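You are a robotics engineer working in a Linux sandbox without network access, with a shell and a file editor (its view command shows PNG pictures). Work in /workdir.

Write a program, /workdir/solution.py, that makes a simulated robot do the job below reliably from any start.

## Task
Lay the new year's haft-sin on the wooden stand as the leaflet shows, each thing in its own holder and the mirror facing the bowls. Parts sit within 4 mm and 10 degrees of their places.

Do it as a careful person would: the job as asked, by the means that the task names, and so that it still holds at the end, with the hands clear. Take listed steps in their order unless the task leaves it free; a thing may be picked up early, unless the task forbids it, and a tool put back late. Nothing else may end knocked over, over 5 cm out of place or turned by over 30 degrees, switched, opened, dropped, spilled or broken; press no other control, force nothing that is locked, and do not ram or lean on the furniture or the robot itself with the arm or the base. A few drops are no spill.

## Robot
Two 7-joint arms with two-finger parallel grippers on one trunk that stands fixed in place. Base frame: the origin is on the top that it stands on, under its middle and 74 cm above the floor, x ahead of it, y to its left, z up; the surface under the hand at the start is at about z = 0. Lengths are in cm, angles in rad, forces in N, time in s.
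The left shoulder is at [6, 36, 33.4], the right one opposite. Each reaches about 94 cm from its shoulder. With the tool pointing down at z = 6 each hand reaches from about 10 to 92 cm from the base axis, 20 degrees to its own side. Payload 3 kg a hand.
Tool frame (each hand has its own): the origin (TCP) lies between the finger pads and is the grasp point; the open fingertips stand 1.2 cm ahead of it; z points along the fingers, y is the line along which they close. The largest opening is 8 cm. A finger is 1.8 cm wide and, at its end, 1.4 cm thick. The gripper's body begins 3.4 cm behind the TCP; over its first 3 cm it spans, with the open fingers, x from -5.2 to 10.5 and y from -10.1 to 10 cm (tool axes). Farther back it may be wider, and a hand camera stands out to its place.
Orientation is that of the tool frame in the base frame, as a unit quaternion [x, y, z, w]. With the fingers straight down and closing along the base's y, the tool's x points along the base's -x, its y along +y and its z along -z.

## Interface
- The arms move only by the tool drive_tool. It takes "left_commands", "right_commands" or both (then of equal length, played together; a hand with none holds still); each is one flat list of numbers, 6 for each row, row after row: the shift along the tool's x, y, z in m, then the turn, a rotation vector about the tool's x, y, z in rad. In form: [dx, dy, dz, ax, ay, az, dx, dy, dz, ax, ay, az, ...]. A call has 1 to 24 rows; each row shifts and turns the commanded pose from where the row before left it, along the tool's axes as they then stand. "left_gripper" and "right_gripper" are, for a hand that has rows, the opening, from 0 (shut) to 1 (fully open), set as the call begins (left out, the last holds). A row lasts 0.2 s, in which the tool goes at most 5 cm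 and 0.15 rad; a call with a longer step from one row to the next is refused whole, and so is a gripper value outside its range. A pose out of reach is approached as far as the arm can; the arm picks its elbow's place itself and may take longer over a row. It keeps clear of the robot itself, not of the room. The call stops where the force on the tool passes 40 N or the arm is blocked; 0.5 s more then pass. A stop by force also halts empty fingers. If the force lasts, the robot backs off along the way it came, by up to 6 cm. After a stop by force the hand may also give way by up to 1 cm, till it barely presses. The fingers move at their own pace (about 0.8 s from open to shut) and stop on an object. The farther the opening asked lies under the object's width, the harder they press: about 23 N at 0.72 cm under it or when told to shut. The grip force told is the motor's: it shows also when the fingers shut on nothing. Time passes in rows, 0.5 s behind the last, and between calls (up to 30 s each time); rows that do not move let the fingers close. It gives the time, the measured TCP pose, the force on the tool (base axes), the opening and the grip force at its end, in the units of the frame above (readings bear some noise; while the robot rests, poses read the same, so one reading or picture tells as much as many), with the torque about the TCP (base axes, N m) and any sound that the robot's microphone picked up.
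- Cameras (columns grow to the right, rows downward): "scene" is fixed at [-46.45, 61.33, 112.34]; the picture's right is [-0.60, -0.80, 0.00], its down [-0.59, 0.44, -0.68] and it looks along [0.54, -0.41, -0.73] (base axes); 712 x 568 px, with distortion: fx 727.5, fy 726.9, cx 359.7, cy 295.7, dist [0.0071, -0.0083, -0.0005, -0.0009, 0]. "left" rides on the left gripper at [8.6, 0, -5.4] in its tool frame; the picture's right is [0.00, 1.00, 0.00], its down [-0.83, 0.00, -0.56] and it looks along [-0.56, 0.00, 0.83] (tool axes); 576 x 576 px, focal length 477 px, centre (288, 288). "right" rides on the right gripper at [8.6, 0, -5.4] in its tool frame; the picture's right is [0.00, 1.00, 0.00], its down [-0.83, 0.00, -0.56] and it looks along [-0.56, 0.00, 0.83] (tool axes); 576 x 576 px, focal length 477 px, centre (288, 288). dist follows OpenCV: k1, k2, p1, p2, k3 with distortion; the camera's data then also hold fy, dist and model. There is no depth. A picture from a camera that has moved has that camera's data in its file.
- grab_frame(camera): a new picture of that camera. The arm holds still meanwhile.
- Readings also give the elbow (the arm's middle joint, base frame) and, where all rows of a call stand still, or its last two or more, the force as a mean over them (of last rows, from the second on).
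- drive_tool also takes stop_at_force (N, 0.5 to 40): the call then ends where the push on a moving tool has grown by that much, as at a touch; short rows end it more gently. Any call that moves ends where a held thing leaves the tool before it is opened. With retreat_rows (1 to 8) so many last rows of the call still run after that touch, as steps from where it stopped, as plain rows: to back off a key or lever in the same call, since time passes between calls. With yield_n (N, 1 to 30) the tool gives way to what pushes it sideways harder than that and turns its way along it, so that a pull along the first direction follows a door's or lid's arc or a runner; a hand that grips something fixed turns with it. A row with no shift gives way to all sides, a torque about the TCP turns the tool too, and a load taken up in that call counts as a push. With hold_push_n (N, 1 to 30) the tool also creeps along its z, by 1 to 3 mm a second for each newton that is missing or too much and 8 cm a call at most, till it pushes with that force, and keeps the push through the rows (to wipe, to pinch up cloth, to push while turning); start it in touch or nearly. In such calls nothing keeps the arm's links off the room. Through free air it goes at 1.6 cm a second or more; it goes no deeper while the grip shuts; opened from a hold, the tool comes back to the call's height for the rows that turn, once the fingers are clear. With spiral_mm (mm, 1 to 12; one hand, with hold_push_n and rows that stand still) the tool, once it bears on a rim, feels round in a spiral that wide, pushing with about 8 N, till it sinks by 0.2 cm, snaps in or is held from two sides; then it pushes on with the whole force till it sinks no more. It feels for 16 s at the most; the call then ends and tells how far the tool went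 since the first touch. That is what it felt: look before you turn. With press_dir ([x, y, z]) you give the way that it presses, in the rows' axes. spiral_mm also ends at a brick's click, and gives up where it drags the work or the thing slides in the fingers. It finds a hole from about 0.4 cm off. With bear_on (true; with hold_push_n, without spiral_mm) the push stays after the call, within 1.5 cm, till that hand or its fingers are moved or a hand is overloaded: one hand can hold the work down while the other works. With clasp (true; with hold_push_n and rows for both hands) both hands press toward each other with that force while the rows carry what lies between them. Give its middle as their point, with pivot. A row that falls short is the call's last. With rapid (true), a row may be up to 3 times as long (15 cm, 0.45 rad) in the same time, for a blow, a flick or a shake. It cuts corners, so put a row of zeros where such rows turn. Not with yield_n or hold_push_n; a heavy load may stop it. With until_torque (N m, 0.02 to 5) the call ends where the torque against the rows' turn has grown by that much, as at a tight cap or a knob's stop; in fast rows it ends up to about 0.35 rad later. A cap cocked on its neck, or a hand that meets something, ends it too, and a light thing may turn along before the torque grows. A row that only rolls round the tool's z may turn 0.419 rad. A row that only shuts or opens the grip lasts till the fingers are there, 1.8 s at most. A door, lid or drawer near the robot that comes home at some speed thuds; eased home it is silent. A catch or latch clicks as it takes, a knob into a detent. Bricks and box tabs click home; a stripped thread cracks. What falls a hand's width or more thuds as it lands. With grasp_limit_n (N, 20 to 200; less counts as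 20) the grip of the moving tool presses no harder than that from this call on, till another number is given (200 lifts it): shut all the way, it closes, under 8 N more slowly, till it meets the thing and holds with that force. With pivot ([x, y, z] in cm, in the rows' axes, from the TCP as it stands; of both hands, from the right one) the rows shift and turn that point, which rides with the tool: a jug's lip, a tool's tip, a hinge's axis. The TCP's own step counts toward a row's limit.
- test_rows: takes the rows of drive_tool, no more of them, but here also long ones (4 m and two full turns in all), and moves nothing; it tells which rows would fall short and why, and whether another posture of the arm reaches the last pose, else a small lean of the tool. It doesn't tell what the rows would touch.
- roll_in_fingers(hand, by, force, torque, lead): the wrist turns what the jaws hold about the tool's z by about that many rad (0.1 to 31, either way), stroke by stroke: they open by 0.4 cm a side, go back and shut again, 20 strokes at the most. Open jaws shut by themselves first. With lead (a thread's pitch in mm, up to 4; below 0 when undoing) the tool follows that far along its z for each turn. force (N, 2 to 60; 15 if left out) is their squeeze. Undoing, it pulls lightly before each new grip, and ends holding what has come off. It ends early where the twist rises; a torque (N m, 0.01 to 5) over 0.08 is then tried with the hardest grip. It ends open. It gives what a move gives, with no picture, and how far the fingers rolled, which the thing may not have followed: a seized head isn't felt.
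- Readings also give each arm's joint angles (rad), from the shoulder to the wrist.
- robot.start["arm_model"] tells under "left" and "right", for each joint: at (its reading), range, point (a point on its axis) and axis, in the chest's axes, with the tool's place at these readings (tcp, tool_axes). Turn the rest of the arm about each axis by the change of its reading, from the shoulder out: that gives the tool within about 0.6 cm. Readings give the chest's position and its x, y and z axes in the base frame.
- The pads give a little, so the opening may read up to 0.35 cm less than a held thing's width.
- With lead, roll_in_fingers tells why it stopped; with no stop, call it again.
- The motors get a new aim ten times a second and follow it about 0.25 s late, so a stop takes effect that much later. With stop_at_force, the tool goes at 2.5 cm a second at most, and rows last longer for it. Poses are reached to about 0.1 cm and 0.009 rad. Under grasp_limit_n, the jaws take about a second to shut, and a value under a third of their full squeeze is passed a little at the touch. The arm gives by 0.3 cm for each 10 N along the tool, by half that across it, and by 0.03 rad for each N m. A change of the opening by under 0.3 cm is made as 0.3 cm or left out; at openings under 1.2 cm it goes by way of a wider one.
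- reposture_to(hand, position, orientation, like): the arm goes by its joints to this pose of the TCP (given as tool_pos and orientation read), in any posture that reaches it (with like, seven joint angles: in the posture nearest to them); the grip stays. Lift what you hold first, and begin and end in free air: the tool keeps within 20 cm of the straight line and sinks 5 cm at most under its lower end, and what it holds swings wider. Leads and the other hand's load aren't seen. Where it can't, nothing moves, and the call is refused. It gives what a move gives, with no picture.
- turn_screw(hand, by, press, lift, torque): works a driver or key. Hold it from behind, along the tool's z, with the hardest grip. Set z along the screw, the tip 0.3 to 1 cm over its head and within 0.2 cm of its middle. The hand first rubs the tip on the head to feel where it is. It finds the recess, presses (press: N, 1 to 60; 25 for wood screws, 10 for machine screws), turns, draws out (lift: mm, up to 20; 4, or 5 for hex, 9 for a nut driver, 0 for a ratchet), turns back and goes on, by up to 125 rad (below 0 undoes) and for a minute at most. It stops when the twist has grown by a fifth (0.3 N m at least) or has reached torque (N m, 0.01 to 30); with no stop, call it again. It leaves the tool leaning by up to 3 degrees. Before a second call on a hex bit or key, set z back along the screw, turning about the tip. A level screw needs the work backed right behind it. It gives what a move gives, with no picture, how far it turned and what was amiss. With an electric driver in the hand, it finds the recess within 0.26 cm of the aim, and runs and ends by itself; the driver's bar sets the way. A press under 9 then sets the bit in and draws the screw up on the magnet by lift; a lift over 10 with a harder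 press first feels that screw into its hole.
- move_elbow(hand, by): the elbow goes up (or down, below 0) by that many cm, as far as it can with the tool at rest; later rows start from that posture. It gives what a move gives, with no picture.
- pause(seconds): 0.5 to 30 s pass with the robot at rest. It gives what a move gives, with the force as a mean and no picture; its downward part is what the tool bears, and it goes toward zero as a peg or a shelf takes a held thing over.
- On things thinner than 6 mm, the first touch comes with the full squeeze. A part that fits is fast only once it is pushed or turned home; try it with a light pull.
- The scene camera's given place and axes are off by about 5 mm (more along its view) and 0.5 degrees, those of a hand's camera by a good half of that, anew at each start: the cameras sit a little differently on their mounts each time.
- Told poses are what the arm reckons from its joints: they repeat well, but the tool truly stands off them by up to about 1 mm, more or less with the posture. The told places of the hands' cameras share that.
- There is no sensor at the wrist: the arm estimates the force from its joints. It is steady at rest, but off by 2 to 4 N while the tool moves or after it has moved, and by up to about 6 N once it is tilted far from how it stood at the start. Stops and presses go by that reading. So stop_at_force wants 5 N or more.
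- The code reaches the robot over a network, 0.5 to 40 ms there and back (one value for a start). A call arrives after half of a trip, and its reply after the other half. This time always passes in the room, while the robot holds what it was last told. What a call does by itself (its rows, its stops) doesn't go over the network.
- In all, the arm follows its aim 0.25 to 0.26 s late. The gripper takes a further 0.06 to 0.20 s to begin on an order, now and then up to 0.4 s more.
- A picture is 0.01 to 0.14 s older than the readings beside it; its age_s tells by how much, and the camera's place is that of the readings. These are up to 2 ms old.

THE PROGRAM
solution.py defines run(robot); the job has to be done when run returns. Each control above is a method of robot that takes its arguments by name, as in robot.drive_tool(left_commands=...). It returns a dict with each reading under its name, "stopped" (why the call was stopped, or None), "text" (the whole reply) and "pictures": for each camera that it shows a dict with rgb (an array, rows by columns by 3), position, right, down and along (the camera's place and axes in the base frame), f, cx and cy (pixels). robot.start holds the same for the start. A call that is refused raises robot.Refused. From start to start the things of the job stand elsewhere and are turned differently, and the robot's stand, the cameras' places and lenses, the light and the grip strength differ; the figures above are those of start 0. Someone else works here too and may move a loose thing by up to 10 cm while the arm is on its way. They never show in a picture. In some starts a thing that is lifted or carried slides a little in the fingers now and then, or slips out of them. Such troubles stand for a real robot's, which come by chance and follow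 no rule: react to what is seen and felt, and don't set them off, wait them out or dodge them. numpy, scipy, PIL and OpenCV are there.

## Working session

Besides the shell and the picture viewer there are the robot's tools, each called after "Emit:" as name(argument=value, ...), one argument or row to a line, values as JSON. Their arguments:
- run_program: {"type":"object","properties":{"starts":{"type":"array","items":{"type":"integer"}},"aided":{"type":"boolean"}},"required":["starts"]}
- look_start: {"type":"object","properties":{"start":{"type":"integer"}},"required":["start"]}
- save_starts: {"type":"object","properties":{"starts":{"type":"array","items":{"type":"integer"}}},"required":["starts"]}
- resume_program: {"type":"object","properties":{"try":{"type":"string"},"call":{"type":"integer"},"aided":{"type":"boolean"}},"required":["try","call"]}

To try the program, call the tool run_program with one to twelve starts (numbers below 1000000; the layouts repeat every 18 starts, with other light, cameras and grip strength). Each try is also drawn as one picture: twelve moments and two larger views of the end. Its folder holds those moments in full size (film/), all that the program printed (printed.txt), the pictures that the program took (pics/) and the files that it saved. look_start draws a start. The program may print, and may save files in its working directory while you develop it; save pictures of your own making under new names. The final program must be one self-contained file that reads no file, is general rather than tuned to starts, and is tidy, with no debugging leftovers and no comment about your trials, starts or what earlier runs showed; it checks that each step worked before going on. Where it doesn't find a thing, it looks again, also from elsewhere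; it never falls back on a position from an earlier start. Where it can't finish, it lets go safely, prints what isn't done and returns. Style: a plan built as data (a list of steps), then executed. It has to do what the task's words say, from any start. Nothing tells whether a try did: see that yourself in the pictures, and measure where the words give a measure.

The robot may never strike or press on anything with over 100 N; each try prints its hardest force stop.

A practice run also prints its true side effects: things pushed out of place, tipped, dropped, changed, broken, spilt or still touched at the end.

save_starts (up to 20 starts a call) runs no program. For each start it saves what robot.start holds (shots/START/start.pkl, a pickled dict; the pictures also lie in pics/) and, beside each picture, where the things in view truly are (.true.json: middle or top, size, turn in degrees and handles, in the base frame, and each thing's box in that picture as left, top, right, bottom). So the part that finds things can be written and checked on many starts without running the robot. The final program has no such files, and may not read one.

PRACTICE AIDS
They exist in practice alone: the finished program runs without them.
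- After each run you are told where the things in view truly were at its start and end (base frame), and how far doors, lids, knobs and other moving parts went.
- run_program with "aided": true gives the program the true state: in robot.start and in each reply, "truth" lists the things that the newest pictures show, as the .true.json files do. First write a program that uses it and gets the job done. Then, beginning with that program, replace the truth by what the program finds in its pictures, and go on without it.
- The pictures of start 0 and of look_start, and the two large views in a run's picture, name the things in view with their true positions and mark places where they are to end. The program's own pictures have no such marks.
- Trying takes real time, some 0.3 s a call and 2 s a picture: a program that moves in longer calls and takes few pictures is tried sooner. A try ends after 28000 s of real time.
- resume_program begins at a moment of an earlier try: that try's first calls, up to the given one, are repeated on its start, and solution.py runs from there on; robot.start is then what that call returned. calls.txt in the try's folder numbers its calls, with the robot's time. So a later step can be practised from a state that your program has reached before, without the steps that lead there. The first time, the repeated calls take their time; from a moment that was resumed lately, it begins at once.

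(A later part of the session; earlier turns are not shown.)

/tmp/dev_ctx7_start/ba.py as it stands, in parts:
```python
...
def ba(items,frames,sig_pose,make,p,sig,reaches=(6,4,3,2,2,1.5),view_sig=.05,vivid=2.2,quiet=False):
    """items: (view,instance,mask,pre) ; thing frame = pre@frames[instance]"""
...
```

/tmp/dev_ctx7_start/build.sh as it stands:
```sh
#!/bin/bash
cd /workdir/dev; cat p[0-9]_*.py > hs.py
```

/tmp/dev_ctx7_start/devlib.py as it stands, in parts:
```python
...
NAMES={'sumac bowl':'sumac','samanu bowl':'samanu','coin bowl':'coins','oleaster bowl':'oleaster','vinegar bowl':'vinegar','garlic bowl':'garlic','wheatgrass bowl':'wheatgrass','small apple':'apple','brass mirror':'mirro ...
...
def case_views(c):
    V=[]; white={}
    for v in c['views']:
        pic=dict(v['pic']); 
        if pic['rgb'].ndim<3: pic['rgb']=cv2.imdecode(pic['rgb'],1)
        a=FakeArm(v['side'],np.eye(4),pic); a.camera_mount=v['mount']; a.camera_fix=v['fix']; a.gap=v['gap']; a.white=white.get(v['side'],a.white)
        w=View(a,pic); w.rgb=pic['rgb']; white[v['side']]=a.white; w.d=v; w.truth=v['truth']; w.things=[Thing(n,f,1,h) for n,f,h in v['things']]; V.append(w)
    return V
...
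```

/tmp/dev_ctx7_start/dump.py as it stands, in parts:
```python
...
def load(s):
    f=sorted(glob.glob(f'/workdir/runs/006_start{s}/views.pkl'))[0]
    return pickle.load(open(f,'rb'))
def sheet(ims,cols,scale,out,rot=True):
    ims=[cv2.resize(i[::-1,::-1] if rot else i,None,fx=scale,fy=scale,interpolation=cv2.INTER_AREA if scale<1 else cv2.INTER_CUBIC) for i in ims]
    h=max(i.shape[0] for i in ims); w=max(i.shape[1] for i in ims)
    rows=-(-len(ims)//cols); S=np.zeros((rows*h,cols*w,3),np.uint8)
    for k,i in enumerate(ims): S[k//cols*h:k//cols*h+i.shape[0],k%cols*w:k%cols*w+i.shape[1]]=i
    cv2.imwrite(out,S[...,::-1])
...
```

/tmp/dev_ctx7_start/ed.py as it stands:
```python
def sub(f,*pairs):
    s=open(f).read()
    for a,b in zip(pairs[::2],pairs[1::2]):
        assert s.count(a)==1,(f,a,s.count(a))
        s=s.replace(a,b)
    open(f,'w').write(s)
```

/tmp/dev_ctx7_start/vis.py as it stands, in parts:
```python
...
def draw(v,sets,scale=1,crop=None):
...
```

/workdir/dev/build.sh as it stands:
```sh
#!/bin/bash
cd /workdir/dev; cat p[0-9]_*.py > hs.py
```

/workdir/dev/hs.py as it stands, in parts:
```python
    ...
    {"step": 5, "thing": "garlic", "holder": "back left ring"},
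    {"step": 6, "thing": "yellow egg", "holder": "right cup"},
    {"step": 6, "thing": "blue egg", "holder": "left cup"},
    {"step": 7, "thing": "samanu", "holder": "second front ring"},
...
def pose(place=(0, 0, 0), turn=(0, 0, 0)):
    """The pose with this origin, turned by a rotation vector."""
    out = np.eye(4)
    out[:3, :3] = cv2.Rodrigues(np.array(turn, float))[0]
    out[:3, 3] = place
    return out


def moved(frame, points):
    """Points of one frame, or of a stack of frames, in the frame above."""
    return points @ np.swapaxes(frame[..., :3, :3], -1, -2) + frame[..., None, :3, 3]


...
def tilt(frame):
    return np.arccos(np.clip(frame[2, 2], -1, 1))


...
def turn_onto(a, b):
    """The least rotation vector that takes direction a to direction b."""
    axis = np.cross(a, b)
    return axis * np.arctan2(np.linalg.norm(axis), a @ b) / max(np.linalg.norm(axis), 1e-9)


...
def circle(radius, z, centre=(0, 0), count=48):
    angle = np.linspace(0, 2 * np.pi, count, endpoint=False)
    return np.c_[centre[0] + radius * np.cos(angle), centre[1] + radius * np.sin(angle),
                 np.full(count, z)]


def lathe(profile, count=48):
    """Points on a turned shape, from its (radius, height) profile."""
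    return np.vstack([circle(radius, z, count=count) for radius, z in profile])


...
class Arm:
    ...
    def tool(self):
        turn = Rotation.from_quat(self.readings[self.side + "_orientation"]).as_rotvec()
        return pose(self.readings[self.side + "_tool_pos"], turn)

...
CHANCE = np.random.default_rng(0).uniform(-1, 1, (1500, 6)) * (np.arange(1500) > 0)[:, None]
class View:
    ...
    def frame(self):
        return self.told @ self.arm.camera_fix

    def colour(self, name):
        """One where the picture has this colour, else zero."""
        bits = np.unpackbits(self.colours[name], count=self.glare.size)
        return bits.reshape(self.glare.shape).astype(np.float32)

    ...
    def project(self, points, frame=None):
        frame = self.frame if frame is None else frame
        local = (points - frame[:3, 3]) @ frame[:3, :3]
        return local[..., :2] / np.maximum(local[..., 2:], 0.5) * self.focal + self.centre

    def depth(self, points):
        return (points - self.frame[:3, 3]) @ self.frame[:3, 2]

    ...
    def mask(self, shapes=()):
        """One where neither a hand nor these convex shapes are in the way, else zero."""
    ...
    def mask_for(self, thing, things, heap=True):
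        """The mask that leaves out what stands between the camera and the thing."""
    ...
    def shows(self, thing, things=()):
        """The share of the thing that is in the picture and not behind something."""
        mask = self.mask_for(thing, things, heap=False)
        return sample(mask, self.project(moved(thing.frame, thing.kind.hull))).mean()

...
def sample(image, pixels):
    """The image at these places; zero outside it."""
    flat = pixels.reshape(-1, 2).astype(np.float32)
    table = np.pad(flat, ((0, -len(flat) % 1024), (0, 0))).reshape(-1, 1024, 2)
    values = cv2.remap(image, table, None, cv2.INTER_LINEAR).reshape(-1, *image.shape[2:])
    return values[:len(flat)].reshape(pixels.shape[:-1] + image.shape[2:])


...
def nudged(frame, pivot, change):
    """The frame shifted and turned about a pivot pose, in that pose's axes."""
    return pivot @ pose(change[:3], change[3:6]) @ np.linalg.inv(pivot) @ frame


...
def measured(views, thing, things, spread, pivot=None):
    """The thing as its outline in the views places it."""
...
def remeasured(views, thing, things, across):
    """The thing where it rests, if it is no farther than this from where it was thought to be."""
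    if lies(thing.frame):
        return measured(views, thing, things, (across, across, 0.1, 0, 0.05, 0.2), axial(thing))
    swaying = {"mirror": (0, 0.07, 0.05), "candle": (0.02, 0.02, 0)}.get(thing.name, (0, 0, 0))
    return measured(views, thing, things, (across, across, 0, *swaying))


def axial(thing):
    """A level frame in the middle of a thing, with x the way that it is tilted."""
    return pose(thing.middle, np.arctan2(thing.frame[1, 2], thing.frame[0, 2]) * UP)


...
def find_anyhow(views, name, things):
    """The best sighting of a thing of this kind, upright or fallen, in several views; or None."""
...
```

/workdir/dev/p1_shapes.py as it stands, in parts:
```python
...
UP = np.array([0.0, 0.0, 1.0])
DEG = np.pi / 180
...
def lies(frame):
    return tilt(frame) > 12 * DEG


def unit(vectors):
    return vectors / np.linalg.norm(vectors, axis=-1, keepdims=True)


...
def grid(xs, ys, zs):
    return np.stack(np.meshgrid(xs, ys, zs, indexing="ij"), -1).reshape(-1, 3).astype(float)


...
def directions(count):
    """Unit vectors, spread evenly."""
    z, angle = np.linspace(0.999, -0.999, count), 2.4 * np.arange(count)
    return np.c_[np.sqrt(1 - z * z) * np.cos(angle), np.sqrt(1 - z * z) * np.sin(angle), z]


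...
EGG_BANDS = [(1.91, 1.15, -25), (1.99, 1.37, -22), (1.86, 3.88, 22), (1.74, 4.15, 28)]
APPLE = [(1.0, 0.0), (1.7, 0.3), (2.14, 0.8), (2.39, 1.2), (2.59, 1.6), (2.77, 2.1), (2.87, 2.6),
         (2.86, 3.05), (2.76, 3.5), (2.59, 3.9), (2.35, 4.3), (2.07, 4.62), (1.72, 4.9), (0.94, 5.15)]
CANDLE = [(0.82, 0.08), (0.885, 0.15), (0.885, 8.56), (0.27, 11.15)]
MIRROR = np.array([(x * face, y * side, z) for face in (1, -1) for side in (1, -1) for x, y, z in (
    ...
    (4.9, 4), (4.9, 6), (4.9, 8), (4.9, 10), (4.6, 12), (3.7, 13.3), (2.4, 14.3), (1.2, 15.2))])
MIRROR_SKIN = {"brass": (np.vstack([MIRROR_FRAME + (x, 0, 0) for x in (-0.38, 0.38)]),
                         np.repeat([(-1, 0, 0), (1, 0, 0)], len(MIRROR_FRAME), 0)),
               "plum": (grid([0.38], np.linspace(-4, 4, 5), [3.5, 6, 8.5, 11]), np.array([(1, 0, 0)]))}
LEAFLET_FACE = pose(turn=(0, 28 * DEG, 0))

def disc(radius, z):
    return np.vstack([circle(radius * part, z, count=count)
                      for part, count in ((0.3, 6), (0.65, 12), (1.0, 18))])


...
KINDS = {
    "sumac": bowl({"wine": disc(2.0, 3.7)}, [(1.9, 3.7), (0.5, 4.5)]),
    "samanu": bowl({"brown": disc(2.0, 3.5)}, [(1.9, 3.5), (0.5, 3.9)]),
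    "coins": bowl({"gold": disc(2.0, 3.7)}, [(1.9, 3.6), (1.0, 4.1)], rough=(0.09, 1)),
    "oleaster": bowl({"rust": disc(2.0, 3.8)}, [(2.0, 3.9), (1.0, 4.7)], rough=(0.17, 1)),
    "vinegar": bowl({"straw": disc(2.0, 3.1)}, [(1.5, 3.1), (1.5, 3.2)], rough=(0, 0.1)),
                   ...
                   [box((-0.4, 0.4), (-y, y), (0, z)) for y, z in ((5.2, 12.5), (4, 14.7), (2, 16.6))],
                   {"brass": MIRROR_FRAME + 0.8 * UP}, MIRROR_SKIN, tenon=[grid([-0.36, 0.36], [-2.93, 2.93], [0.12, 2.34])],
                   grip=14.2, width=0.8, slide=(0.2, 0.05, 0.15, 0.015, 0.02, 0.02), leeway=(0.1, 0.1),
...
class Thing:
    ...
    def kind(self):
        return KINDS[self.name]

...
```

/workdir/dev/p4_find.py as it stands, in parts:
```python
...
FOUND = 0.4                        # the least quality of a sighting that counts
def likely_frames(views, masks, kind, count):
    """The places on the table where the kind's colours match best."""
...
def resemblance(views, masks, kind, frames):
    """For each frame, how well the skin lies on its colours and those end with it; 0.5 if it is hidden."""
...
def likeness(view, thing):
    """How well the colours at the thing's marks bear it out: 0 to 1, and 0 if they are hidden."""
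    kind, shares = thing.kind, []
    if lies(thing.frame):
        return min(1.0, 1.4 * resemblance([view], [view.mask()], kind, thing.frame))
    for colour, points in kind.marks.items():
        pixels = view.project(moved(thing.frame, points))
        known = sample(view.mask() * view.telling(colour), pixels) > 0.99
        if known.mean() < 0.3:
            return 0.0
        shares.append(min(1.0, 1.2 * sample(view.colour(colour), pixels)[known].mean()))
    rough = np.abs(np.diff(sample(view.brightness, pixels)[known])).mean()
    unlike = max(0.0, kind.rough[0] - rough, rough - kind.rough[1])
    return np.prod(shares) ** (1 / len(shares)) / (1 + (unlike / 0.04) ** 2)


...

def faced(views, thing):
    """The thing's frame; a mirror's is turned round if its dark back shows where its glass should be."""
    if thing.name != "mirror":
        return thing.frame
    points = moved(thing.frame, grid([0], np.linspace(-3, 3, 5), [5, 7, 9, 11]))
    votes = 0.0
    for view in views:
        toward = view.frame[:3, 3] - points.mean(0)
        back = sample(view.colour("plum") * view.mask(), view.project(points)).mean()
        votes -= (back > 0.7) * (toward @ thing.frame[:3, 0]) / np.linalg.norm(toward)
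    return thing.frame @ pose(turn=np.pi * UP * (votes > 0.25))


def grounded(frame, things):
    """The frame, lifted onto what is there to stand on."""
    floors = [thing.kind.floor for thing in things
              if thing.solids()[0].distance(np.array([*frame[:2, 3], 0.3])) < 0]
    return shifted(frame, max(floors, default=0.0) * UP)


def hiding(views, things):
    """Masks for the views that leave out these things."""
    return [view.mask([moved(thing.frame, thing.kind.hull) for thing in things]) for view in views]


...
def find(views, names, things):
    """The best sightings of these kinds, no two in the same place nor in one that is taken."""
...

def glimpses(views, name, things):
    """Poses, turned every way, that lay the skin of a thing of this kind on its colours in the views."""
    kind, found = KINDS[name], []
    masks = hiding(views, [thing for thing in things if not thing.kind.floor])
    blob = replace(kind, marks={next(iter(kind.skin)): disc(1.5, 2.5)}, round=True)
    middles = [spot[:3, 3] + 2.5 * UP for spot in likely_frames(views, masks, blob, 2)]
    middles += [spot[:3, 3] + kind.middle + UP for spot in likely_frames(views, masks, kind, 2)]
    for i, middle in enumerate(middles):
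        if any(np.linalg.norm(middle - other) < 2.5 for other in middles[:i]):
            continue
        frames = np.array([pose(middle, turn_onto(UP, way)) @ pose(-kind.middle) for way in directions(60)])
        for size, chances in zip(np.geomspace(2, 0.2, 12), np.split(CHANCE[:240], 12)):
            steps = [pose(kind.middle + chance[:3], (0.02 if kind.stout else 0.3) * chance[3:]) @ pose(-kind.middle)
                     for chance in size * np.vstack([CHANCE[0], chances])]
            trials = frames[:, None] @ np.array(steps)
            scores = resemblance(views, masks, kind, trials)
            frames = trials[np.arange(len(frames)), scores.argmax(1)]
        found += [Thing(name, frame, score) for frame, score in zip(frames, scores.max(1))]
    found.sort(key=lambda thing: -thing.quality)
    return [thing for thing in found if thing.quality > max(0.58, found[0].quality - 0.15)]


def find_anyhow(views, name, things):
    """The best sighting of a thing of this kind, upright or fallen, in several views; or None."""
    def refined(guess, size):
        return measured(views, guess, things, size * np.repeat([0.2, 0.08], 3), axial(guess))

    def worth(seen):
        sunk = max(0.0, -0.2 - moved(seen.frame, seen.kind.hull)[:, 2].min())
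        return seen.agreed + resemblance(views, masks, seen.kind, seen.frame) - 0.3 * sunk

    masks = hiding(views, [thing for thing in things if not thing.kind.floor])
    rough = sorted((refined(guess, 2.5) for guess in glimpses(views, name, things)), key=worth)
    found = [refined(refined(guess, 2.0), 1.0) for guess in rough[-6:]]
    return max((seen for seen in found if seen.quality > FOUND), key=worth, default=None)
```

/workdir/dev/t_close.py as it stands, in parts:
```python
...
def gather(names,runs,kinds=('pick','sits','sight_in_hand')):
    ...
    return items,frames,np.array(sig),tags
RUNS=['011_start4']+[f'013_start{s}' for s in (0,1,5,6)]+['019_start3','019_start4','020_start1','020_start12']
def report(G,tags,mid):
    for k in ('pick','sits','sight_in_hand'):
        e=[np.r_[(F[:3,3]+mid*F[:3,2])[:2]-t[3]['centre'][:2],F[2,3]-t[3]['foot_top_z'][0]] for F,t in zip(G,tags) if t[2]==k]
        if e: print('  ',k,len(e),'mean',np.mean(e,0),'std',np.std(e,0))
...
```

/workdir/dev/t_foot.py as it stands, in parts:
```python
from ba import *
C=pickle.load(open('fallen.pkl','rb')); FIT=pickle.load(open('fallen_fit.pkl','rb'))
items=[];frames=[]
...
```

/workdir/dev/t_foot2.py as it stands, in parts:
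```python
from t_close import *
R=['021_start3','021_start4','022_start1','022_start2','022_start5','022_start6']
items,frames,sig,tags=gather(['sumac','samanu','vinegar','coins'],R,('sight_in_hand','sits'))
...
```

View /workdir/dev/a.png

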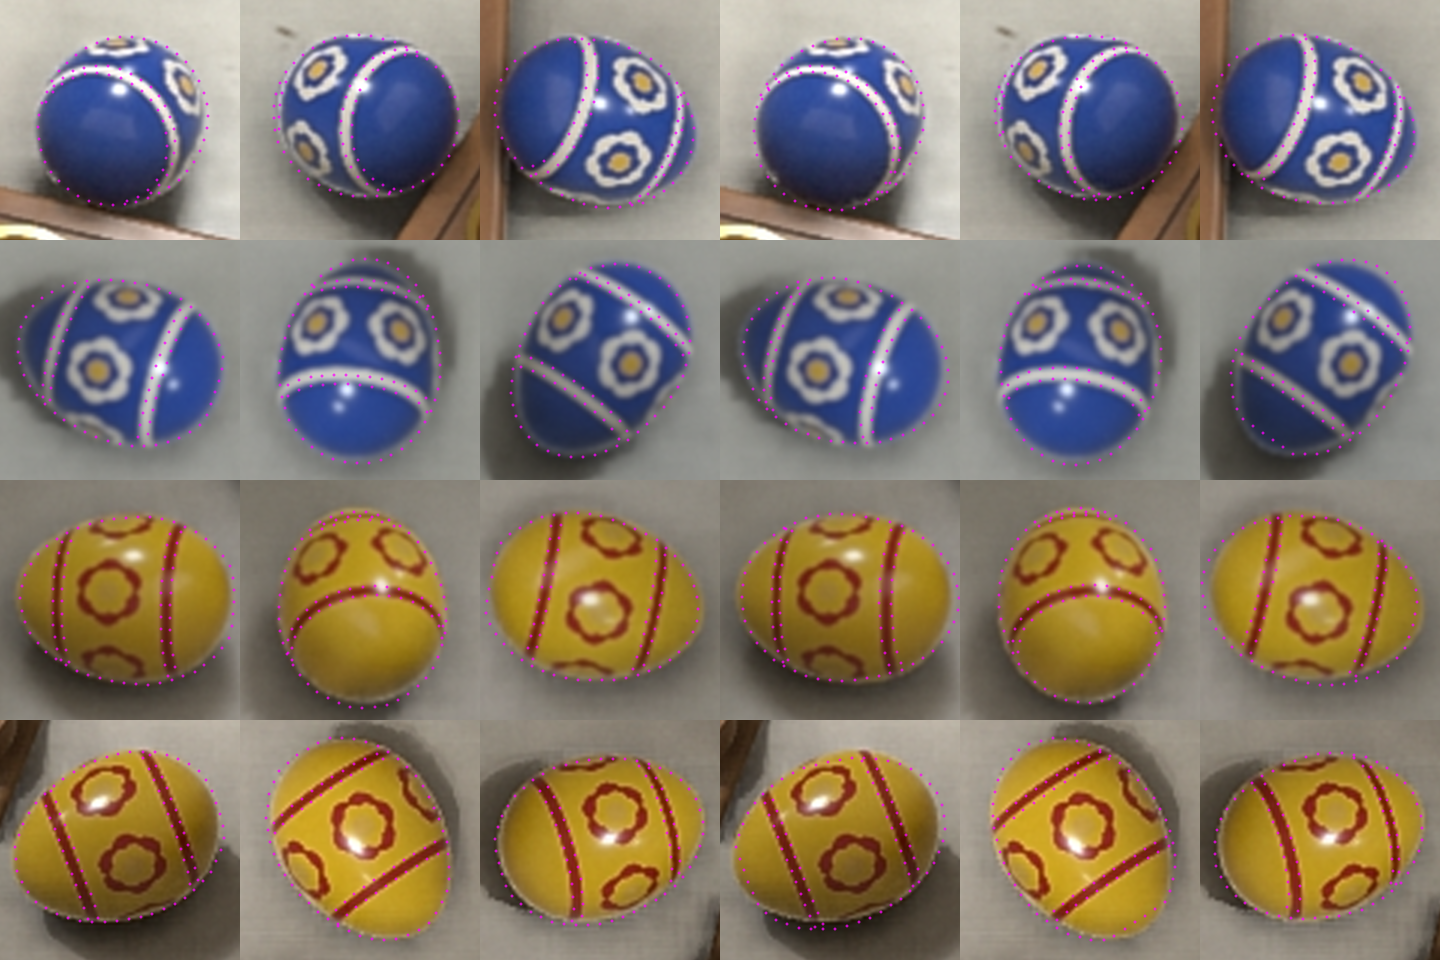

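```bash
cd /workdir/dev; export OMP_NUM_THREADS=1 OPENBLAS_NUM_THREADS=1; cat > t_egg.py <<'E'
from t_close import *
R=['021_start3','021_start4','022_start1','022_start2','022_start5','022_start6']
items,frames,sig,tags=gather(['yellow egg','blue egg'],R); sig=list(sig); n0=len(items)
C=pickle.load(open('fallen.pkl','rb'))
for i in (3,4,11,26,20):
    c=C[i]; V=case_views(c); f=find_anyhow(V,c['name'],V[0].things); k=f.kind
    if abs(tilt(f.frame)/DEG-c['truth']['tilt'])>25: f=measured(V,replace(f,frame=f.frame@pose(k.middle,(np.pi,0,0))@pose(-k.middle)),V[0].things,2*np.repeat([.2,.08],3),axial(f))
    print(i,tilt(f.frame)/DEG)
    for v in V: items.append((v,len(frames),v.mask_for(f,v.things)))
    frames.append(f.frame); sig.append((.2,.2,.2,.05,.05,.001))
# radii along rays from (0,2.4)
A=np.radians([-90,-75,-60,-45,-30,-15,0,15,30,45,57,68,79,90]); P=np.array([(0,0)]+EGG+[(0,5.45)])-(0,2.4); r0=np.interp(A,np.arctan2(P[:,1],P[:,0]),np.hypot(*P.T))
prof=lambda p:np.c_[p*np.cos(A),2.4+p*np.sin(A)]
make=lambda p:[lathe(prof(p),40)]
p,G,d=ba(items,frames,np.array(sig),make,r0,np.full(len(A),.12),view_sig=.05,reaches=(4,3,3,2,2)); report(G[:n0],tags,2.75)
print(r0,p-r0); print(prof(p).round(2).tolist())
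pickle.dump((p,G),open('/tmp/egg.pkl','wb'))
ims=[]
for k in list(range(n0,n0+12))+list(range(0,n0,3))[:12]:
    v=items[k][0]; m=moved(G[k],np.array([[0,0,2.7]]))[0]; sc=v.depth(m)/13; im=draw(v,[(G[k],make(p)+[circle(r,z) for r,z,_ in EGG_BANDS])],sc); u=(v.project(m)+.5)*sc; ims.append(cv2.getRectSubPix(im,(240,240),(float(int(u[0])),float(int(u[1])))))
sheet(ims,6,1,'a.png')
E
python3 t_egg.py
```

```text
3 99.28287095036096
4 93.79471335989086
11 121.24684156082715
26 98.49228393273765
20 20.488505394071744
p [2.394 2.399 2.364 2.304 2.227 2.175 2.154 2.173 2.273 2.495 2.693 2.908 2.962 3.043] medres 0.43 agree 0.78 n 54 view rms [0.004 0.003 0.009] pose mean [-0.004 -0.001 -0.003  0.    -0.001  0.   ] rms [0.032 0.022 0.022 0.003 0.003 0.   ]
   pick 12 mean [ 0.02  0.   -0.01] std [0.07 0.04 0.01]
   sits 10 mean [0.03 0.02 0.01] std [0.06 0.06 0.02]
   sight_in_hand 12 mean [0.04 0.03 0.02] std [0.06 0.05 0.03]
[2.4  2.52 2.5  2.39 2.26 2.19 2.15 2.17 2.28 2.48 2.67 2.85 2.99 3.05] [-0.01 -0.12 -0.14 -0.09 -0.04 -0.02  0.   -0.   -0.01  0.02  0.02  0.06 -0.02 -0.01]
[[0.0, 0.01], [0.62, 0.08], [1.18, 0.35], [1.63, 0.77], [1.93, 1.29], [2.1, 1.84], [2.15, 2.4], [2.1, 2.96], [1.97, 3.54], [1.76, 4.16], [1.47, 4.66], [1.09, 5.1], [0.57, 5.31], [0.0, 5.44]]
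```

View /workdir/dev/a.png

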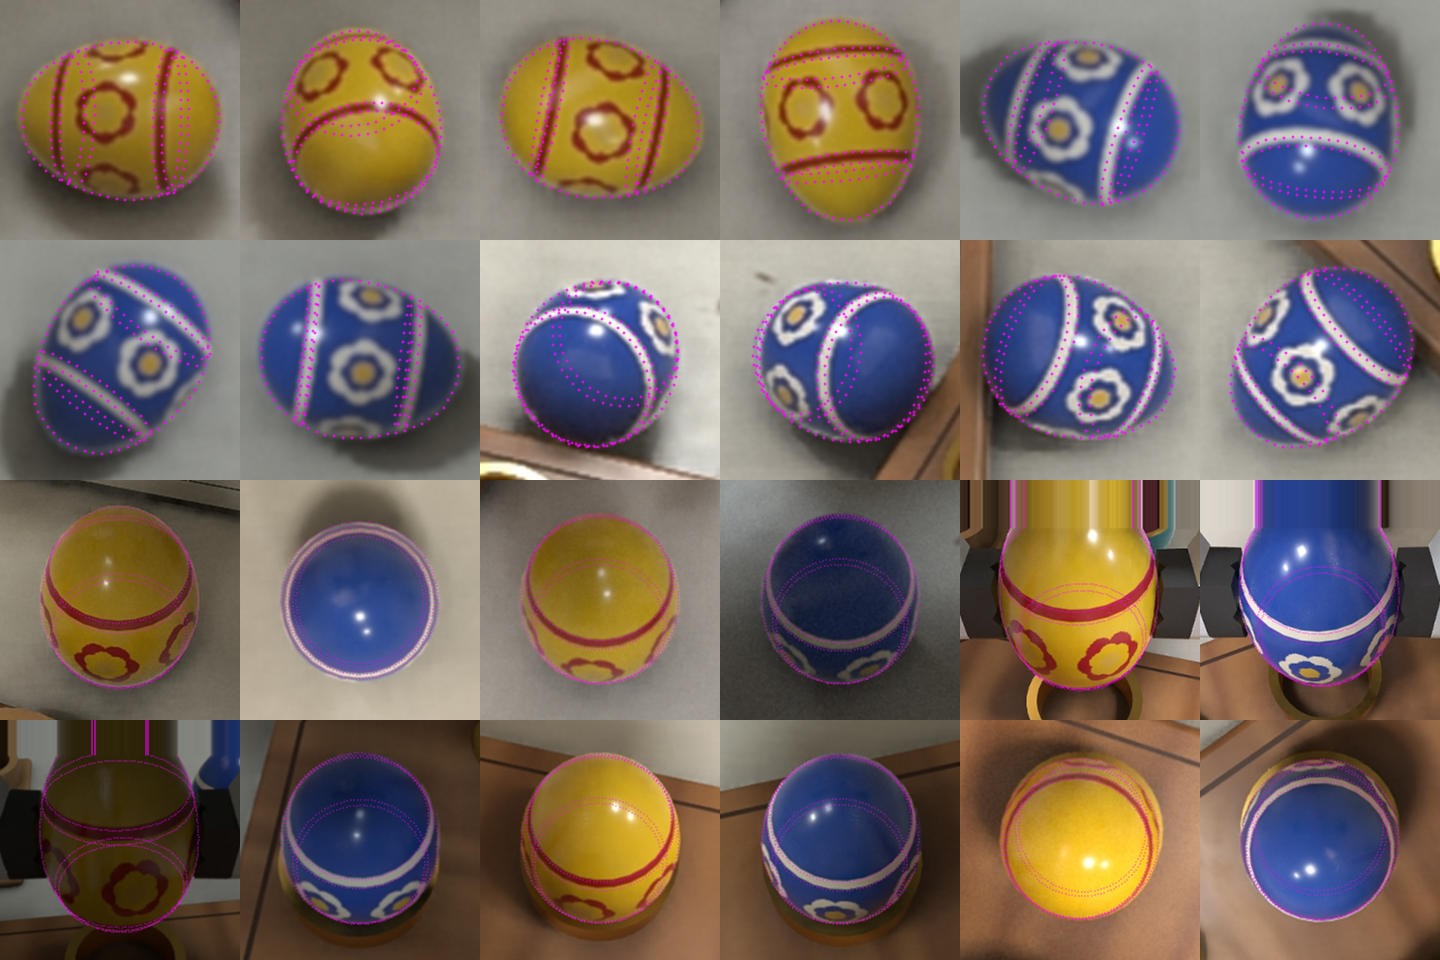

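```bash
cd /workdir/dev; export OMP_NUM_THREADS=1 OPENBLAS_NUM_THREADS=1; cat > /tmp/e.py <<'E'
from ed import sub
s=open('p1_shapes.py').read()
a=s.index('EGG = ['); b=s.index('APPLE = [')
s=s[:a]+'''EGG = [(0.2, 0.0), (0.62, 0.08), (1.18, 0.35), (1.63, 0.77), (1.93, 1.27), (2.1, 1.84), (2.15, 2.4),
       (2.11, 2.96), (1.98, 3.54), (1.76, 4.16), (1.47, 4.65), (1.06, 5.06), (0.57, 5.32), (0.2, 5.42)]
EGG_BANDS = [(1.88, 1.15, -25), (1.97, 1.37, -22), (1.86, 3.88, 22), (1.75, 4.15, 28)]
'''+s[b:]
open('p1_shapes.py','w').write(s)
sub('p4_find.py','''def faced(views, thing):''','''def stem_direction(views, apple):
    """The way from an apple's middle to the thin dark line of its stem, and how clearly that shows."""
    ways = directions(4000)
    darkness, count = 0, 0.5
    for view in views:
        size = 2 * int(0.3 * view.focal / view.depth(apple.middle)) + 1
        lines = cv2.morphologyEx(view.log[..., 0], cv2.MORPH_BLACKHAT, np.ones((size, size))) * view.mask()
        along = sample(lines, view.project(apple.middle + np.linspace(2.2, 2.8, 5)[:, None, None] * ways))
        facing = ways @ unit(view.frame[:3, 3] - apple.middle) > 0.1
        darkness, count = darkness + facing * np.sqrt(along).mean(0), count + facing
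    return ways[np.argmax(darkness / count)], np.max(darkness / count)


def faced(views, thing):''')
E
python3 - < /tmp/e.py && ./build.sh; cat > t_stem.py <<'E'
from devlib import *
C=pickle.load(open('fallen.pkl','rb'))
for i in (1,9,19,24,33):
    c=C[i]; V=case_views(c); t=c['truth']; f=find_anyhow(V,'apple',V[0].things); o=[]
    for S in (V,V[:3],V[:2],V[1:3],V[:1],V[1:2],V[2:3]):
        w,s=stem_direction(S,f); o.append('%.0f/%.2f'%(np.arccos(w[2])/DEG,s))
    print(i,t['tilt'],*o)
for run in ['021_start3','021_start4','022_start1','022_start2','022_start5','022_start6']:
    L=pickle.load(open(f'/workdir/runs/{run}/views.pkl','rb')); o=[]
    for i,d in enumerate(L):
        fs=[f for f in d['fits'] if f[1]=='apple']
        if fs:
            v=case_views(dict(views=[d]))[0]; th=Thing('apple',fs[-1][3]); w,s=stem_direction([v],th); o.append('%s %.0f: %.0f/%.2f'%(fs[-1][0][:5],v.depth(th.middle),np.arccos(w[2])/DEG,s))
    print(run,*o,sep=' | ')
E
python3 t_stem.py
```

```text
1 0 3/0.44 4/0.43 3/0.39 3/0.39 4/0.37 3/0.31 4/0.36
9 68 65/0.54 67/0.52 58/0.57 68/0.49 58/0.46 58/0.49 67/0.47
19 180 70/0.22 70/0.22 70/0.20 71/0.18 70/0.20 26/0.21 61/0.19
24 85 83/0.49 83/0.49 83/0.45 83/0.49 81/0.18 83/0.45 95/0.41
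33 0 3/0.57 3/0.54 3/0.50 3/0.51 3/0.42 3/0.41 3/0.44
021_start3 | pick 15: 3/0.63 | sight 10: 3/0.46 | sits 15: 4/0.63 | sits 37: 4/0.42 | sits 40: 7/0.39 | sits 34: 4/0.47 | sits 34: 3/0.41 | sits 38: 3/0.44 | sits 38: 4/0.36 | sits 38: 4/0.44
021_start4 | pick 15: 4/0.56 | sight 10: 6/0.40 | sits 15: 3/0.50 | sits 38: 6/0.40 | sits 38: 4/0.39 | sits 35: 5/0.39 | sits 34: 4/0.35 | sits 38: 6/0.40 | sits 38: 4/0.39 | sits 35: 5/0.39 | sits 34: 4/0.34
022_start1 | pick 14: 4/0.39 | sight 10: 5/0.49 | pick 15: 5/0.65 | sight 10: 121/0.14 | sits 14: 5/0.62 | sits 34: 3/0.34 | sits 33: 3/0.67 | sits 38: 4/0.55 | sits 37: 4/0.66 | sits 38: 4/0.49 | sits 38: 4/0.65 | sits 38: 4/0.49
022_start2 | pick 15: 3/0.50 | sight 10: 7/0.43 | sits 15: 4/0.37 | sits 38: 4/0.41 | sits 38: 5/0.42 | sits 35: 3/0.34 | sits 34: 3/0.48
022_start5 | pick 15: 4/0.53 | sight 10: 8/0.37 | sits 15: 3/0.48 | sits 34: 4/0.48 | sits 33: 4/0.53 | sits 37: 3/0.46 | sits 37: 4/0.49
022_start6 | pick 15: 3/0.64 | sight 10: 115/0.22 | sits 15: 3/0.58 | sits 38: 3/0.53 | sits 38: 3/0.55 | sits 35: 3/0.54 | sits 34: 3/0.38 | sits 38: 3/0.50 | sits 38: 3/0.50 | sits 38: 5/0.37
```

```bash
cd /workdir/dev; export OMP_NUM_THREADS=1 OPENBLAS_NUM_THREADS=1; cat > t_apple.py <<'E'
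from t_close import *
R=['021_start3','021_start4','022_start1','022_start2','022_start5','022_start6','020_start1','020_start12','019_start3','019_start4']
items,frames,sig,tags=gather(['apple'],R); sig=list(sig); n0=len(items)
for k,t in enumerate(tags):
    if t[2]=='sight_in_hand':
        tr=t[3]; frames[k]=pose((*tr['centre'][:2],tr['centre'][2]-2.6)); sig[k]=(.06,.06,.03,.01,.01,.001)
C=pickle.load(open('fallen.pkl','rb'))
for i in (1,9,19,24,33):
    c=C[i]; V=case_views(c); f=find_anyhow(V,c['name'],V[0].things); k=f.kind; t=c['truth']
    w=stem_direction(V,f)[0] if 0<t['tilt']<180 else UP*np.cos(t['tilt']*DEG)+(1e-4,0,0)
    f.frame=pose(t['centre'],turn_onto(UP,w))@pose((0,0,-2.6))
    for v in V: items.append((v,len(frames),v.mask_for(f,v.things)))
    frames.append(f.frame); sig.append((.06,.06,.04,.03,.03,.001))
A=np.radians([-70,-58,-45,-30,-15,0,15,30,45,56,66]); P=np.array(APPLE)-(0,2.6); r0=np.interp(A,np.arctan2(P[:,1],P[:,0]),np.hypot(*P.T))
prof=lambda p:np.c_[p*np.cos(A),2.6+p*np.sin(A)]
make=lambda p:[lathe(prof(p),40)]
p,G,d=ba(items,frames,np.array(sig),make,r0,np.full(len(A),.15),view_sig=.04,reaches=(8,6,5,4,4,3,3)); report(G[:n0],tags,2.6)
print(r0,p-r0); print(prof(p).round(2).tolist()); print([(t[3]['tilt'],t[3]['size']) for t in tags if t[2]=='sight_in_hand'])
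ims=[]
for k in list(range(n0+4,n0+10))+[k for k,t in enumerate(tags) if t[2]=='sight_in_hand'][:10]+[0,2]:
    v=items[k][0]; m=moved(G[k],np.array([[0,0,2.6]]))[0]; sc=v.depth(m)/16; im=draw(v,[(G[k],make(p))],sc); u=(v.project(m)+.5)*sc; ims.append(cv2.getRectSubPix(im,(240,240),(float(int(u[0])),float(int(u[1])))))
sheet(ims,6,1,'a.png')
E
python3 t_apple.py
```

```text
p [2.69  2.69  2.773 2.691 2.705 2.767 2.913 2.944 3.052 2.877 2.716] medres 0.41 agree 0.81 n 39 view rms [0.008 0.008 0.011] pose mean [-0.002 -0.02   0.001 -0.003  0.003 -0.   ] rms [0.06  0.08  0.008 0.007 0.006 0.   ]
   pick 7 mean [ 0.03  0.03 -0.01] std [0.04 0.04 0.02]
   sits 6 mean [0.04 0.02 0.03] std [0.04 0.06 0.01]
   sight_in_hand 7 mean [0.03 0.04 0.01] std [0.04 0.05 0.03]
[2.79 2.84 2.82 2.77 2.8  2.87 2.9  2.9  2.89 2.85 2.75] [-0.1  -0.15 -0.05 -0.08 -0.09 -0.1   0.01  0.05  0.16  0.03 -0.04]
[[0.92, 0.07], [1.43, 0.32], [1.96, 0.64], [2.33, 1.25], [2.61, 1.9], [2.77, 2.6], [2.81, 3.35], [2.55, 4.07], [2.16, 4.76], [1.61, 4.99], [1.1, 5.08]]
[(0, [5.7, 5.4, 5.2]), (0, [5.7, 5.4, 5.2]), (0, [5.7, 5.4, 5.2]), (0, [5.7, 5.4, 5.2]), (1, [5.7, 5.4, 5.2]), (0, [5.7, 5.4, 5.2]), (0, [5.7, 5.4, 5.2])]
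```

View /workdir/dev/a.png

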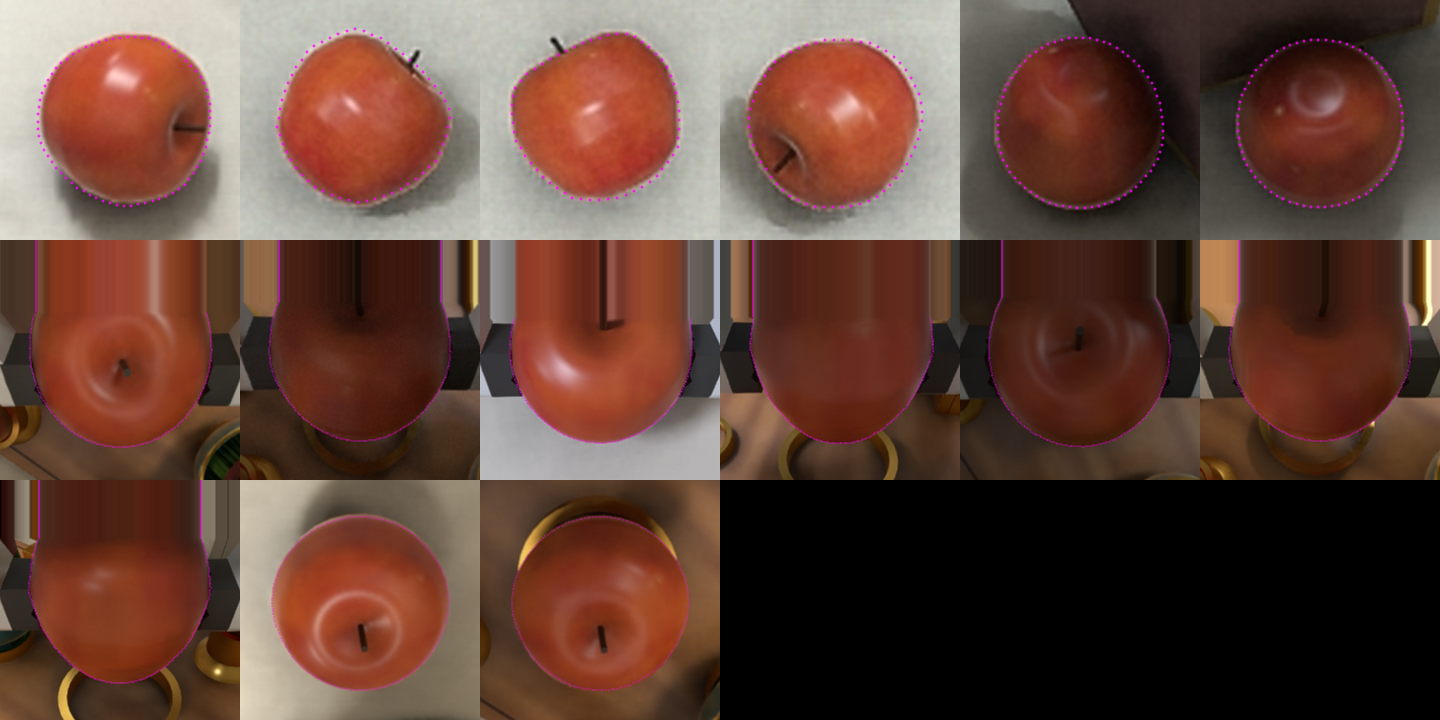

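```bash
cd /workdir/dev; export OMP_NUM_THREADS=1 OPENBLAS_NUM_THREADS=1; cat > t_inhand.py <<'E'
from devlib import *
R=['021_start3','021_start4','022_start0','022_start1','022_start2','022_start5','022_start6','022_start7','020_start1','020_start12','019_start3','019_start4']
names=sys.argv[1].split(','); E={}
for run in R:
    L=pickle.load(open(f'/workdir/runs/{run}/views.pkl','rb'))
    for i,d in enumerate(L):
        for f in d['fits']:
            if f[1] in names and f[0] in('sight_in_hand','pick') and d['gap']<7.9:
                v=case_views(dict(views=[d]))[0]; th=min((t for t in v.things if t.name==f[1]),key=lambda t:np.linalg.norm(t.place-f[3][:3,3])); th.frame=f[2]; tool=v.tool
                tr=[t for t in d['truth'] if NAMES.get(t['name'])==f[1]]
                if not tr: break
                tr=min(tr,key=lambda t:np.linalg.norm(np.array(t['centre'])-th.middle)); jaws=pose(tool[:3,3],np.arctan2(-tool[0,1],tool[1,1])*UP)
                s=measured([v],th,v.things,np.array(th.kind.slide),jaws) if f[0]!='pick' else remeasured([v],th,v.things,.4)
                err=lambda F:(moved(F,np.array([[0,0,tr['size'][2]/2]]))[0]-tr['centre'])@jaws[:3,:3]
                E.setdefault((f[1],f[0]),[]).append(np.r_[err(f[2]),err(f[3]),err(s.frame),tilt(s.frame)/DEG-tr['tilt'],s.agreed])
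                if len(names)==1 and f[0]!='pick': print(run,'lean %.0f'%(np.arcsin(-tool[2,0])/DEG),E[f[1],f[0]][-1])
                break
for k,e in E.items(): print(k,len(e),'prior/old/new mean',np.mean(e,0),'\n     std',np.std(e,0))
E
cat > /tmp/e.py <<'E'
s=open('p1_shapes.py').read()
a=s.index('APPLE = ['); b=s.index('CANDLE = [')
s=s[:a]+'''APPLE = [(0.92, 0.03), (1.45, 0.3), (1.92, 0.68), (2.33, 1.25), (2.61, 1.9), (2.77, 2.6), (2.81, 3.3),
         (2.6, 4.05), (2.15, 4.72), (1.6, 5.02), (1.1, 5.14)]
'''+s[b:]
open('p1_shapes.py','w').write(s)
E
python3 - < /tmp/e.py && ./build.sh; python3 t_inhand.py apple > o1.txt & python3 t_inhand.py "samanu,sumac,garlic,vinegar,yellow egg,blue egg" > o2.txt; wait; cat o1.txt o2.txt
```

```text
021_start3 lean -60 [-0.25 -0.15  0.02 -0.1  -0.11 -0.14 -0.08 -0.1  -0.14  0.    0.97]
021_start4 lean -24 [-0.04  0.02  0.01  0.1   0.07 -0.24 -0.06  0.07 -0.11  0.66  0.8 ]
022_start0 lean -48 [-0.05 -0.12 -0.03 -0.05 -0.09 -0.13 -0.07 -0.09 -0.18  0.59  1.  ]
022_start1 lean -36 [ 0.06 -0.04  0.01  0.21 -0.02 -0.09  0.1  -0.02 -0.06  0.51  0.96]
022_start1 lean 0 [ 0.28  0.02 -0.13  0.44 -0.   -0.38  0.26  0.01 -0.32  0.99  0.64]
022_start2 lean -47 [-0.03  0.01  0.05 -0.03 -0.01  0.1  -0.06 -0.01 -0.01 -0.35  0.95]
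022_start5 lean -24 [-0.05 -0.02 -0.06  0.08  0.01 -0.17 -0.06  0.01 -0.09  0.49  0.81]
022_start6 lean -0 [ 0.16 -0.08 -0.    0.3  -0.08 -0.25  0.1  -0.09 -0.17  0.17  0.63]
('apple', 'pick') 8 prior/old/new mean [ 0.03  0.   -0.01  0.08 -0.01 -0.01  0.05 -0.02 -0.01  0.    0.7 ] 
     std [0.09 0.06 0.03 0.1  0.03 0.03 0.07 0.03 0.03 0.01 0.12]
('apple', 'sight_in_hand') 8 prior/old/new mean [ 0.01 -0.05 -0.02  0.12 -0.03 -0.16  0.02 -0.03 -0.13  0.38  0.84] 
     std [0.15 0.06 0.05 0.17 0.05 0.13 0.12 0.06 0.09 0.39 0.14]
('garlic', 'pick') 12 prior/old/new mean [  0.06  -0.11   0.05   0.03  -0.13   0.05   0.03  -0.13   0.05 -19.98   0.6 ] 
     std [ 0.09  0.15  0.13  0.11  0.15  0.13  0.11  0.15  0.13 28.3   0.25]
('garlic', 'sight_in_hand') 9 prior/old/new mean [-0.03 -0.01  0.04 -0.04 -0.01  0.08 -0.   -0.01  0.03  0.76  0.7 ] 
     std [0.11 0.04 0.15 0.12 0.04 0.12 0.07 0.04 0.06 1.18 0.08]
('yellow egg', 'pick') 6 prior/old/new mean [ 0.03 -0.02  0.05  0.04 -0.01  0.05  0.04 -0.01  0.05  0.    0.74] 
     std [0.08 0.05 0.   0.07 0.05 0.   0.06 0.05 0.   0.   0.07]
('yellow egg', 'sight_in_hand') 6 prior/old/new mean [-0.02  0.    0.01  0.08  0.   -0.01  0.01 -0.   -0.01  1.36  0.77] 
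     std [0.12 0.04 0.03 0.11 0.04 0.07 0.1  0.03 0.07 0.51 0.1 ]
('blue egg', 'pick') 6 prior/old/new mean [0.02 0.03 0.05 0.01 0.02 0.05 0.01 0.02 0.05 0.   0.71] 
     std [0.07 0.03 0.   0.04 0.04 0.   0.05 0.04 0.   0.   0.08]
('blue egg', 'sight_in_hand') 6 prior/old/new mean [-0.01 -0.01 -0.01  0.06 -0.01  0.03  0.04 -0.   -0.    1.35  0.88] 
     std [0.09 0.03 0.03 0.06 0.03 0.08 0.06 0.02 0.07 0.59 0.06]
('samanu', 'pick') 6 prior/old/new mean [ 0.06 -0.01 -0.05  0.05  0.   -0.05  0.05  0.   -0.05  0.    0.88] 
     std [0.09 0.07 0.   0.08 0.07 0.   0.08 0.07 0.   0.   0.11]
('samanu', 'sight_in_hand') 7 prior/old/new mean [ 0.01 -0.01  0.01  0.05 -0.01  0.07  0.04 -0.01  0.07 -0.1   0.76] 
     std [0.09 0.04 0.03 0.06 0.05 0.08 0.06 0.04 0.1  0.79 0.13]
('sumac', 'pick') 6 prior/old/new mean [ 0.05  0.01 -0.05  0.04 -0.01 -0.05  0.04 -0.01 -0.05  0.    0.94] 
     std [0.08 0.05 0.   0.08 0.04 0.   0.08 0.04 0.   0.   0.06]
('sumac', 'sight_in_hand') 7 prior/old/new mean [-0.01 -0.02  0.    0.01 -0.02  0.02  0.01 -0.02  0.01  0.75  0.81] 
     std [0.09 0.04 0.02 0.07 0.05 0.08 0.07 0.05 0.08 0.82 0.1 ]
('vinegar', 'pick') 6 prior/old/new mean [-0.02  0.    0.   -0.02 -0.02  0.   -0.02 -0.02  0.    0.    0.81] 
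     std [0.07 0.03 0.   0.05 0.04 0.   0.05 0.04 0.   0.   0.12]
('vinegar', 'sight_in_hand') 7 prior/old/new mean [-0.07  0.01 -0.    0.02 -0.   -0.   -0.03 -0.    0.02  0.58  0.72] 
     std [0.08 0.06 0.05 0.06 0.06 0.13 0.09 0.06 0.15 0.58 0.13]
```

```bash
cd /workdir/dev; export OMP_NUM_THREADS=1 OPENBLAS_NUM_THREADS=1; cat > /tmp/e.py <<'E'
from ed import sub
s=open('p1_shapes.py').read()
a=s.index('MIRROR_SKIN = '); b=s.index('LEAFLET_FACE =')
s=(s[:a]+s[b:]).replace('MIRROR_SKIN, ','')
open('p1_shapes.py','w').write(s)
s=open('p4_find.py').read()
a=s.index('def faced('); b=s.index('def grounded(')
s=s[:a]+'''def shows_back(views, mirror):
    """Whether the mirror's dark back shows where its glass should be."""
    points = moved(mirror.frame, grid([0], np.linspace(-3, 3, 5), [5, 7, 9, 11]))
    return sum((sample(view.colour("plum") * view.mask(), view.project(points)).mean() > 0.7)
               * unit(points.mean(0) - view.frame[:3, 3]) @ mirror.frame[:3, 0] for view in views) > 0.25


def faced(views, thing):
    """The thing's frame, turned where its outline can't tell: by a mirror's back or an apple's stem."""
    if thing.name == "mirror" and shows_back(views, thing):
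        return thing.frame @ pose(turn=np.pi * UP)
    if thing.name == "apple":
        way, clearness = stem_direction(views, thing)
        turn = turn_onto(thing.frame[:3, 2], way if clearness > 0.27 else np.array([0.01, 0, -1]))
        if np.linalg.norm(turn) > 11 * DEG:
            return nudged(thing.frame, pose(thing.middle), np.r_[0, 0, 0, turn])
    return thing.frame


'''+s[b:]
a=s.index('def glimpses(')
s=s[:a]+'''def glimpses(views, name, things):
    """Poses, turned every way, that lay the skin of a thing of this kind on its colours in the views."""
    kind, found = KINDS[name], []
    if not kind.skin or not views:
        return find(views, [name], things)
    masks = hiding(views, [thing for thing in things if not thing.kind.floor])
    blob = replace(kind, marks={next(iter(kind.skin)): disc(1.5, 2.5)})
    middles = [spot[:3, 3] + 2.5 * UP for spot in likely_frames(views, masks, blob, 2)]
    upright = sorted(likely_frames(views, masks, kind, 8), key=lambda spot: -resemblance(views, masks, kind, spot))
    middles += [spot[:3, 3] + kind.middle + UP for spot in upright[:2]]
    for i, middle in enumerate(middles):
        if any(np.linalg.norm(middle - other) < 2.5 for other in middles[:i]):
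            continue
        frames = np.array([pose(middle, turn_onto(UP, way)) @ pose(-kind.middle) for way in directions(60)])
        for size, chances in zip(np.geomspace(2, 0.2, 12), np.split(CHANCE[:240], 12)):
            steps = [pose(kind.middle + chance[:3], (0.02 if kind.stout else 0.3) * chance[3:]) @ pose(-kind.middle)
                     for chance in size * np.vstack([CHANCE[0], chances])]
            trials = frames[:, None] @ np.array(steps)
            scores = resemblance(views, masks, kind, trials)
            frames = trials[np.arange(len(frames)), scores.argmax(1)]
        found += [Thing(name, frame, score) for frame, score in zip(frames, scores.max(1))]
    found.sort(key=lambda thing: -thing.quality)
    return [thing for thing in found if thing.quality > max(0.58, found[0].quality - 0.15)]


def find_anyhow(views, name, things):
    """The best sighting of a thing of this kind, upright or fallen, in several views; or None."""
    def refined(guess, size):
        return measured(views, guess, things, size * np.repeat([0.2, 0.08], 3), axial(guess))

    def worth(seen):
        agreed = np.mean([measured([view], seen, things, (0.1, 0.1, 0.1, 0, 0, 0)).agreed for view in views])
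        colours = resemblance(views, masks, seen.kind, seen.frame) if seen.kind.skin else 0.0
        return agreed + colours + 0.3 * min(0.0, 0.1 + moved(seen.frame, seen.kind.hull)[:, 2].min())

    masks = hiding(views, [thing for thing in things if not thing.kind.floor])
    rough = sorted((refined(guess, 2.5) for guess in glimpses(views, name, things)), key=lambda seen: seen.agreed)
    found = [refined(refined(guess, 2.0), 1.0) for guess in rough[-10:]]
    best = max((seen for seen in found if seen.quality > FOUND), key=worth, default=None)
    return best and replace(best, frame=faced(views, best))


'''
s=s.replace("    if lies(thing.frame):\n        return min(1.0, 1.4","    if lies(thing.frame) and kind.skin:\n        return min(1.0, 1.4")
open('p4_find.py','w').write(s)
E
python3 - < /tmp/e.py && ./build.sh; (python3 t_fall.py 3 $(seq 0 18) > o1.txt &  python3 t_fall.py 3 $(seq 19 36) > o2.txt; wait); cat o1.txt o2.txt | grep -E '\*|egg|apple'
```

```text
0 mirror 87 NONE ***
1 apple true 0 got 6 err [0.21 0.04 0.14] q0.86 a0.60 6.4s ***
3 yellow egg true 99 got 100 err [0.08 0.09 0.03] q1.00 a0.79 7.3s 
4 blue egg true 99 got 98 err [0.02 0.03 0.03] q0.87 a0.61 6.9s 
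9 apple true 68 got 71 err [-0.03  0.01  0.14] q1.00 a0.71 6.5s 
10 yellow egg true 0 got 2 err [-0.01  0.11  0.2 ] q0.93 a0.65 6.9s 
11 blue egg true 120 got 121 err [-0.01  0.11  0.08] q1.00 a0.70 6.5s 
16 mirror 90 NONE ***
19 apple true 180 got 179 err [-0.09  0.12  0.06] q1.00 a0.90 7.7s 
20 blue egg true 20 got 22 err [-0.    0.02  0.04] q1.00 a0.80 7.4s 
24 apple true 85 got 85 err [0.01 0.1  0.07] q1.00 a0.80 6.8s 
26 yellow egg true 99 got 98 err [-0.06 -0.06  0.05] q1.00 a0.84 7.8s 
27 blue egg true 0 got 1 err [ 0.01 -0.05  0.13] q1.00 a0.89 8.6s 
31 mirror 90 NONE ***
33 apple true 0 got 7 err [-0.    0.02  0.45] q0.93 a0.65 6.5s ***
34 garlic true 0 got 34 err [-0.17 -0.09  1.83] q0.47 a0.33 5.8s ***
```

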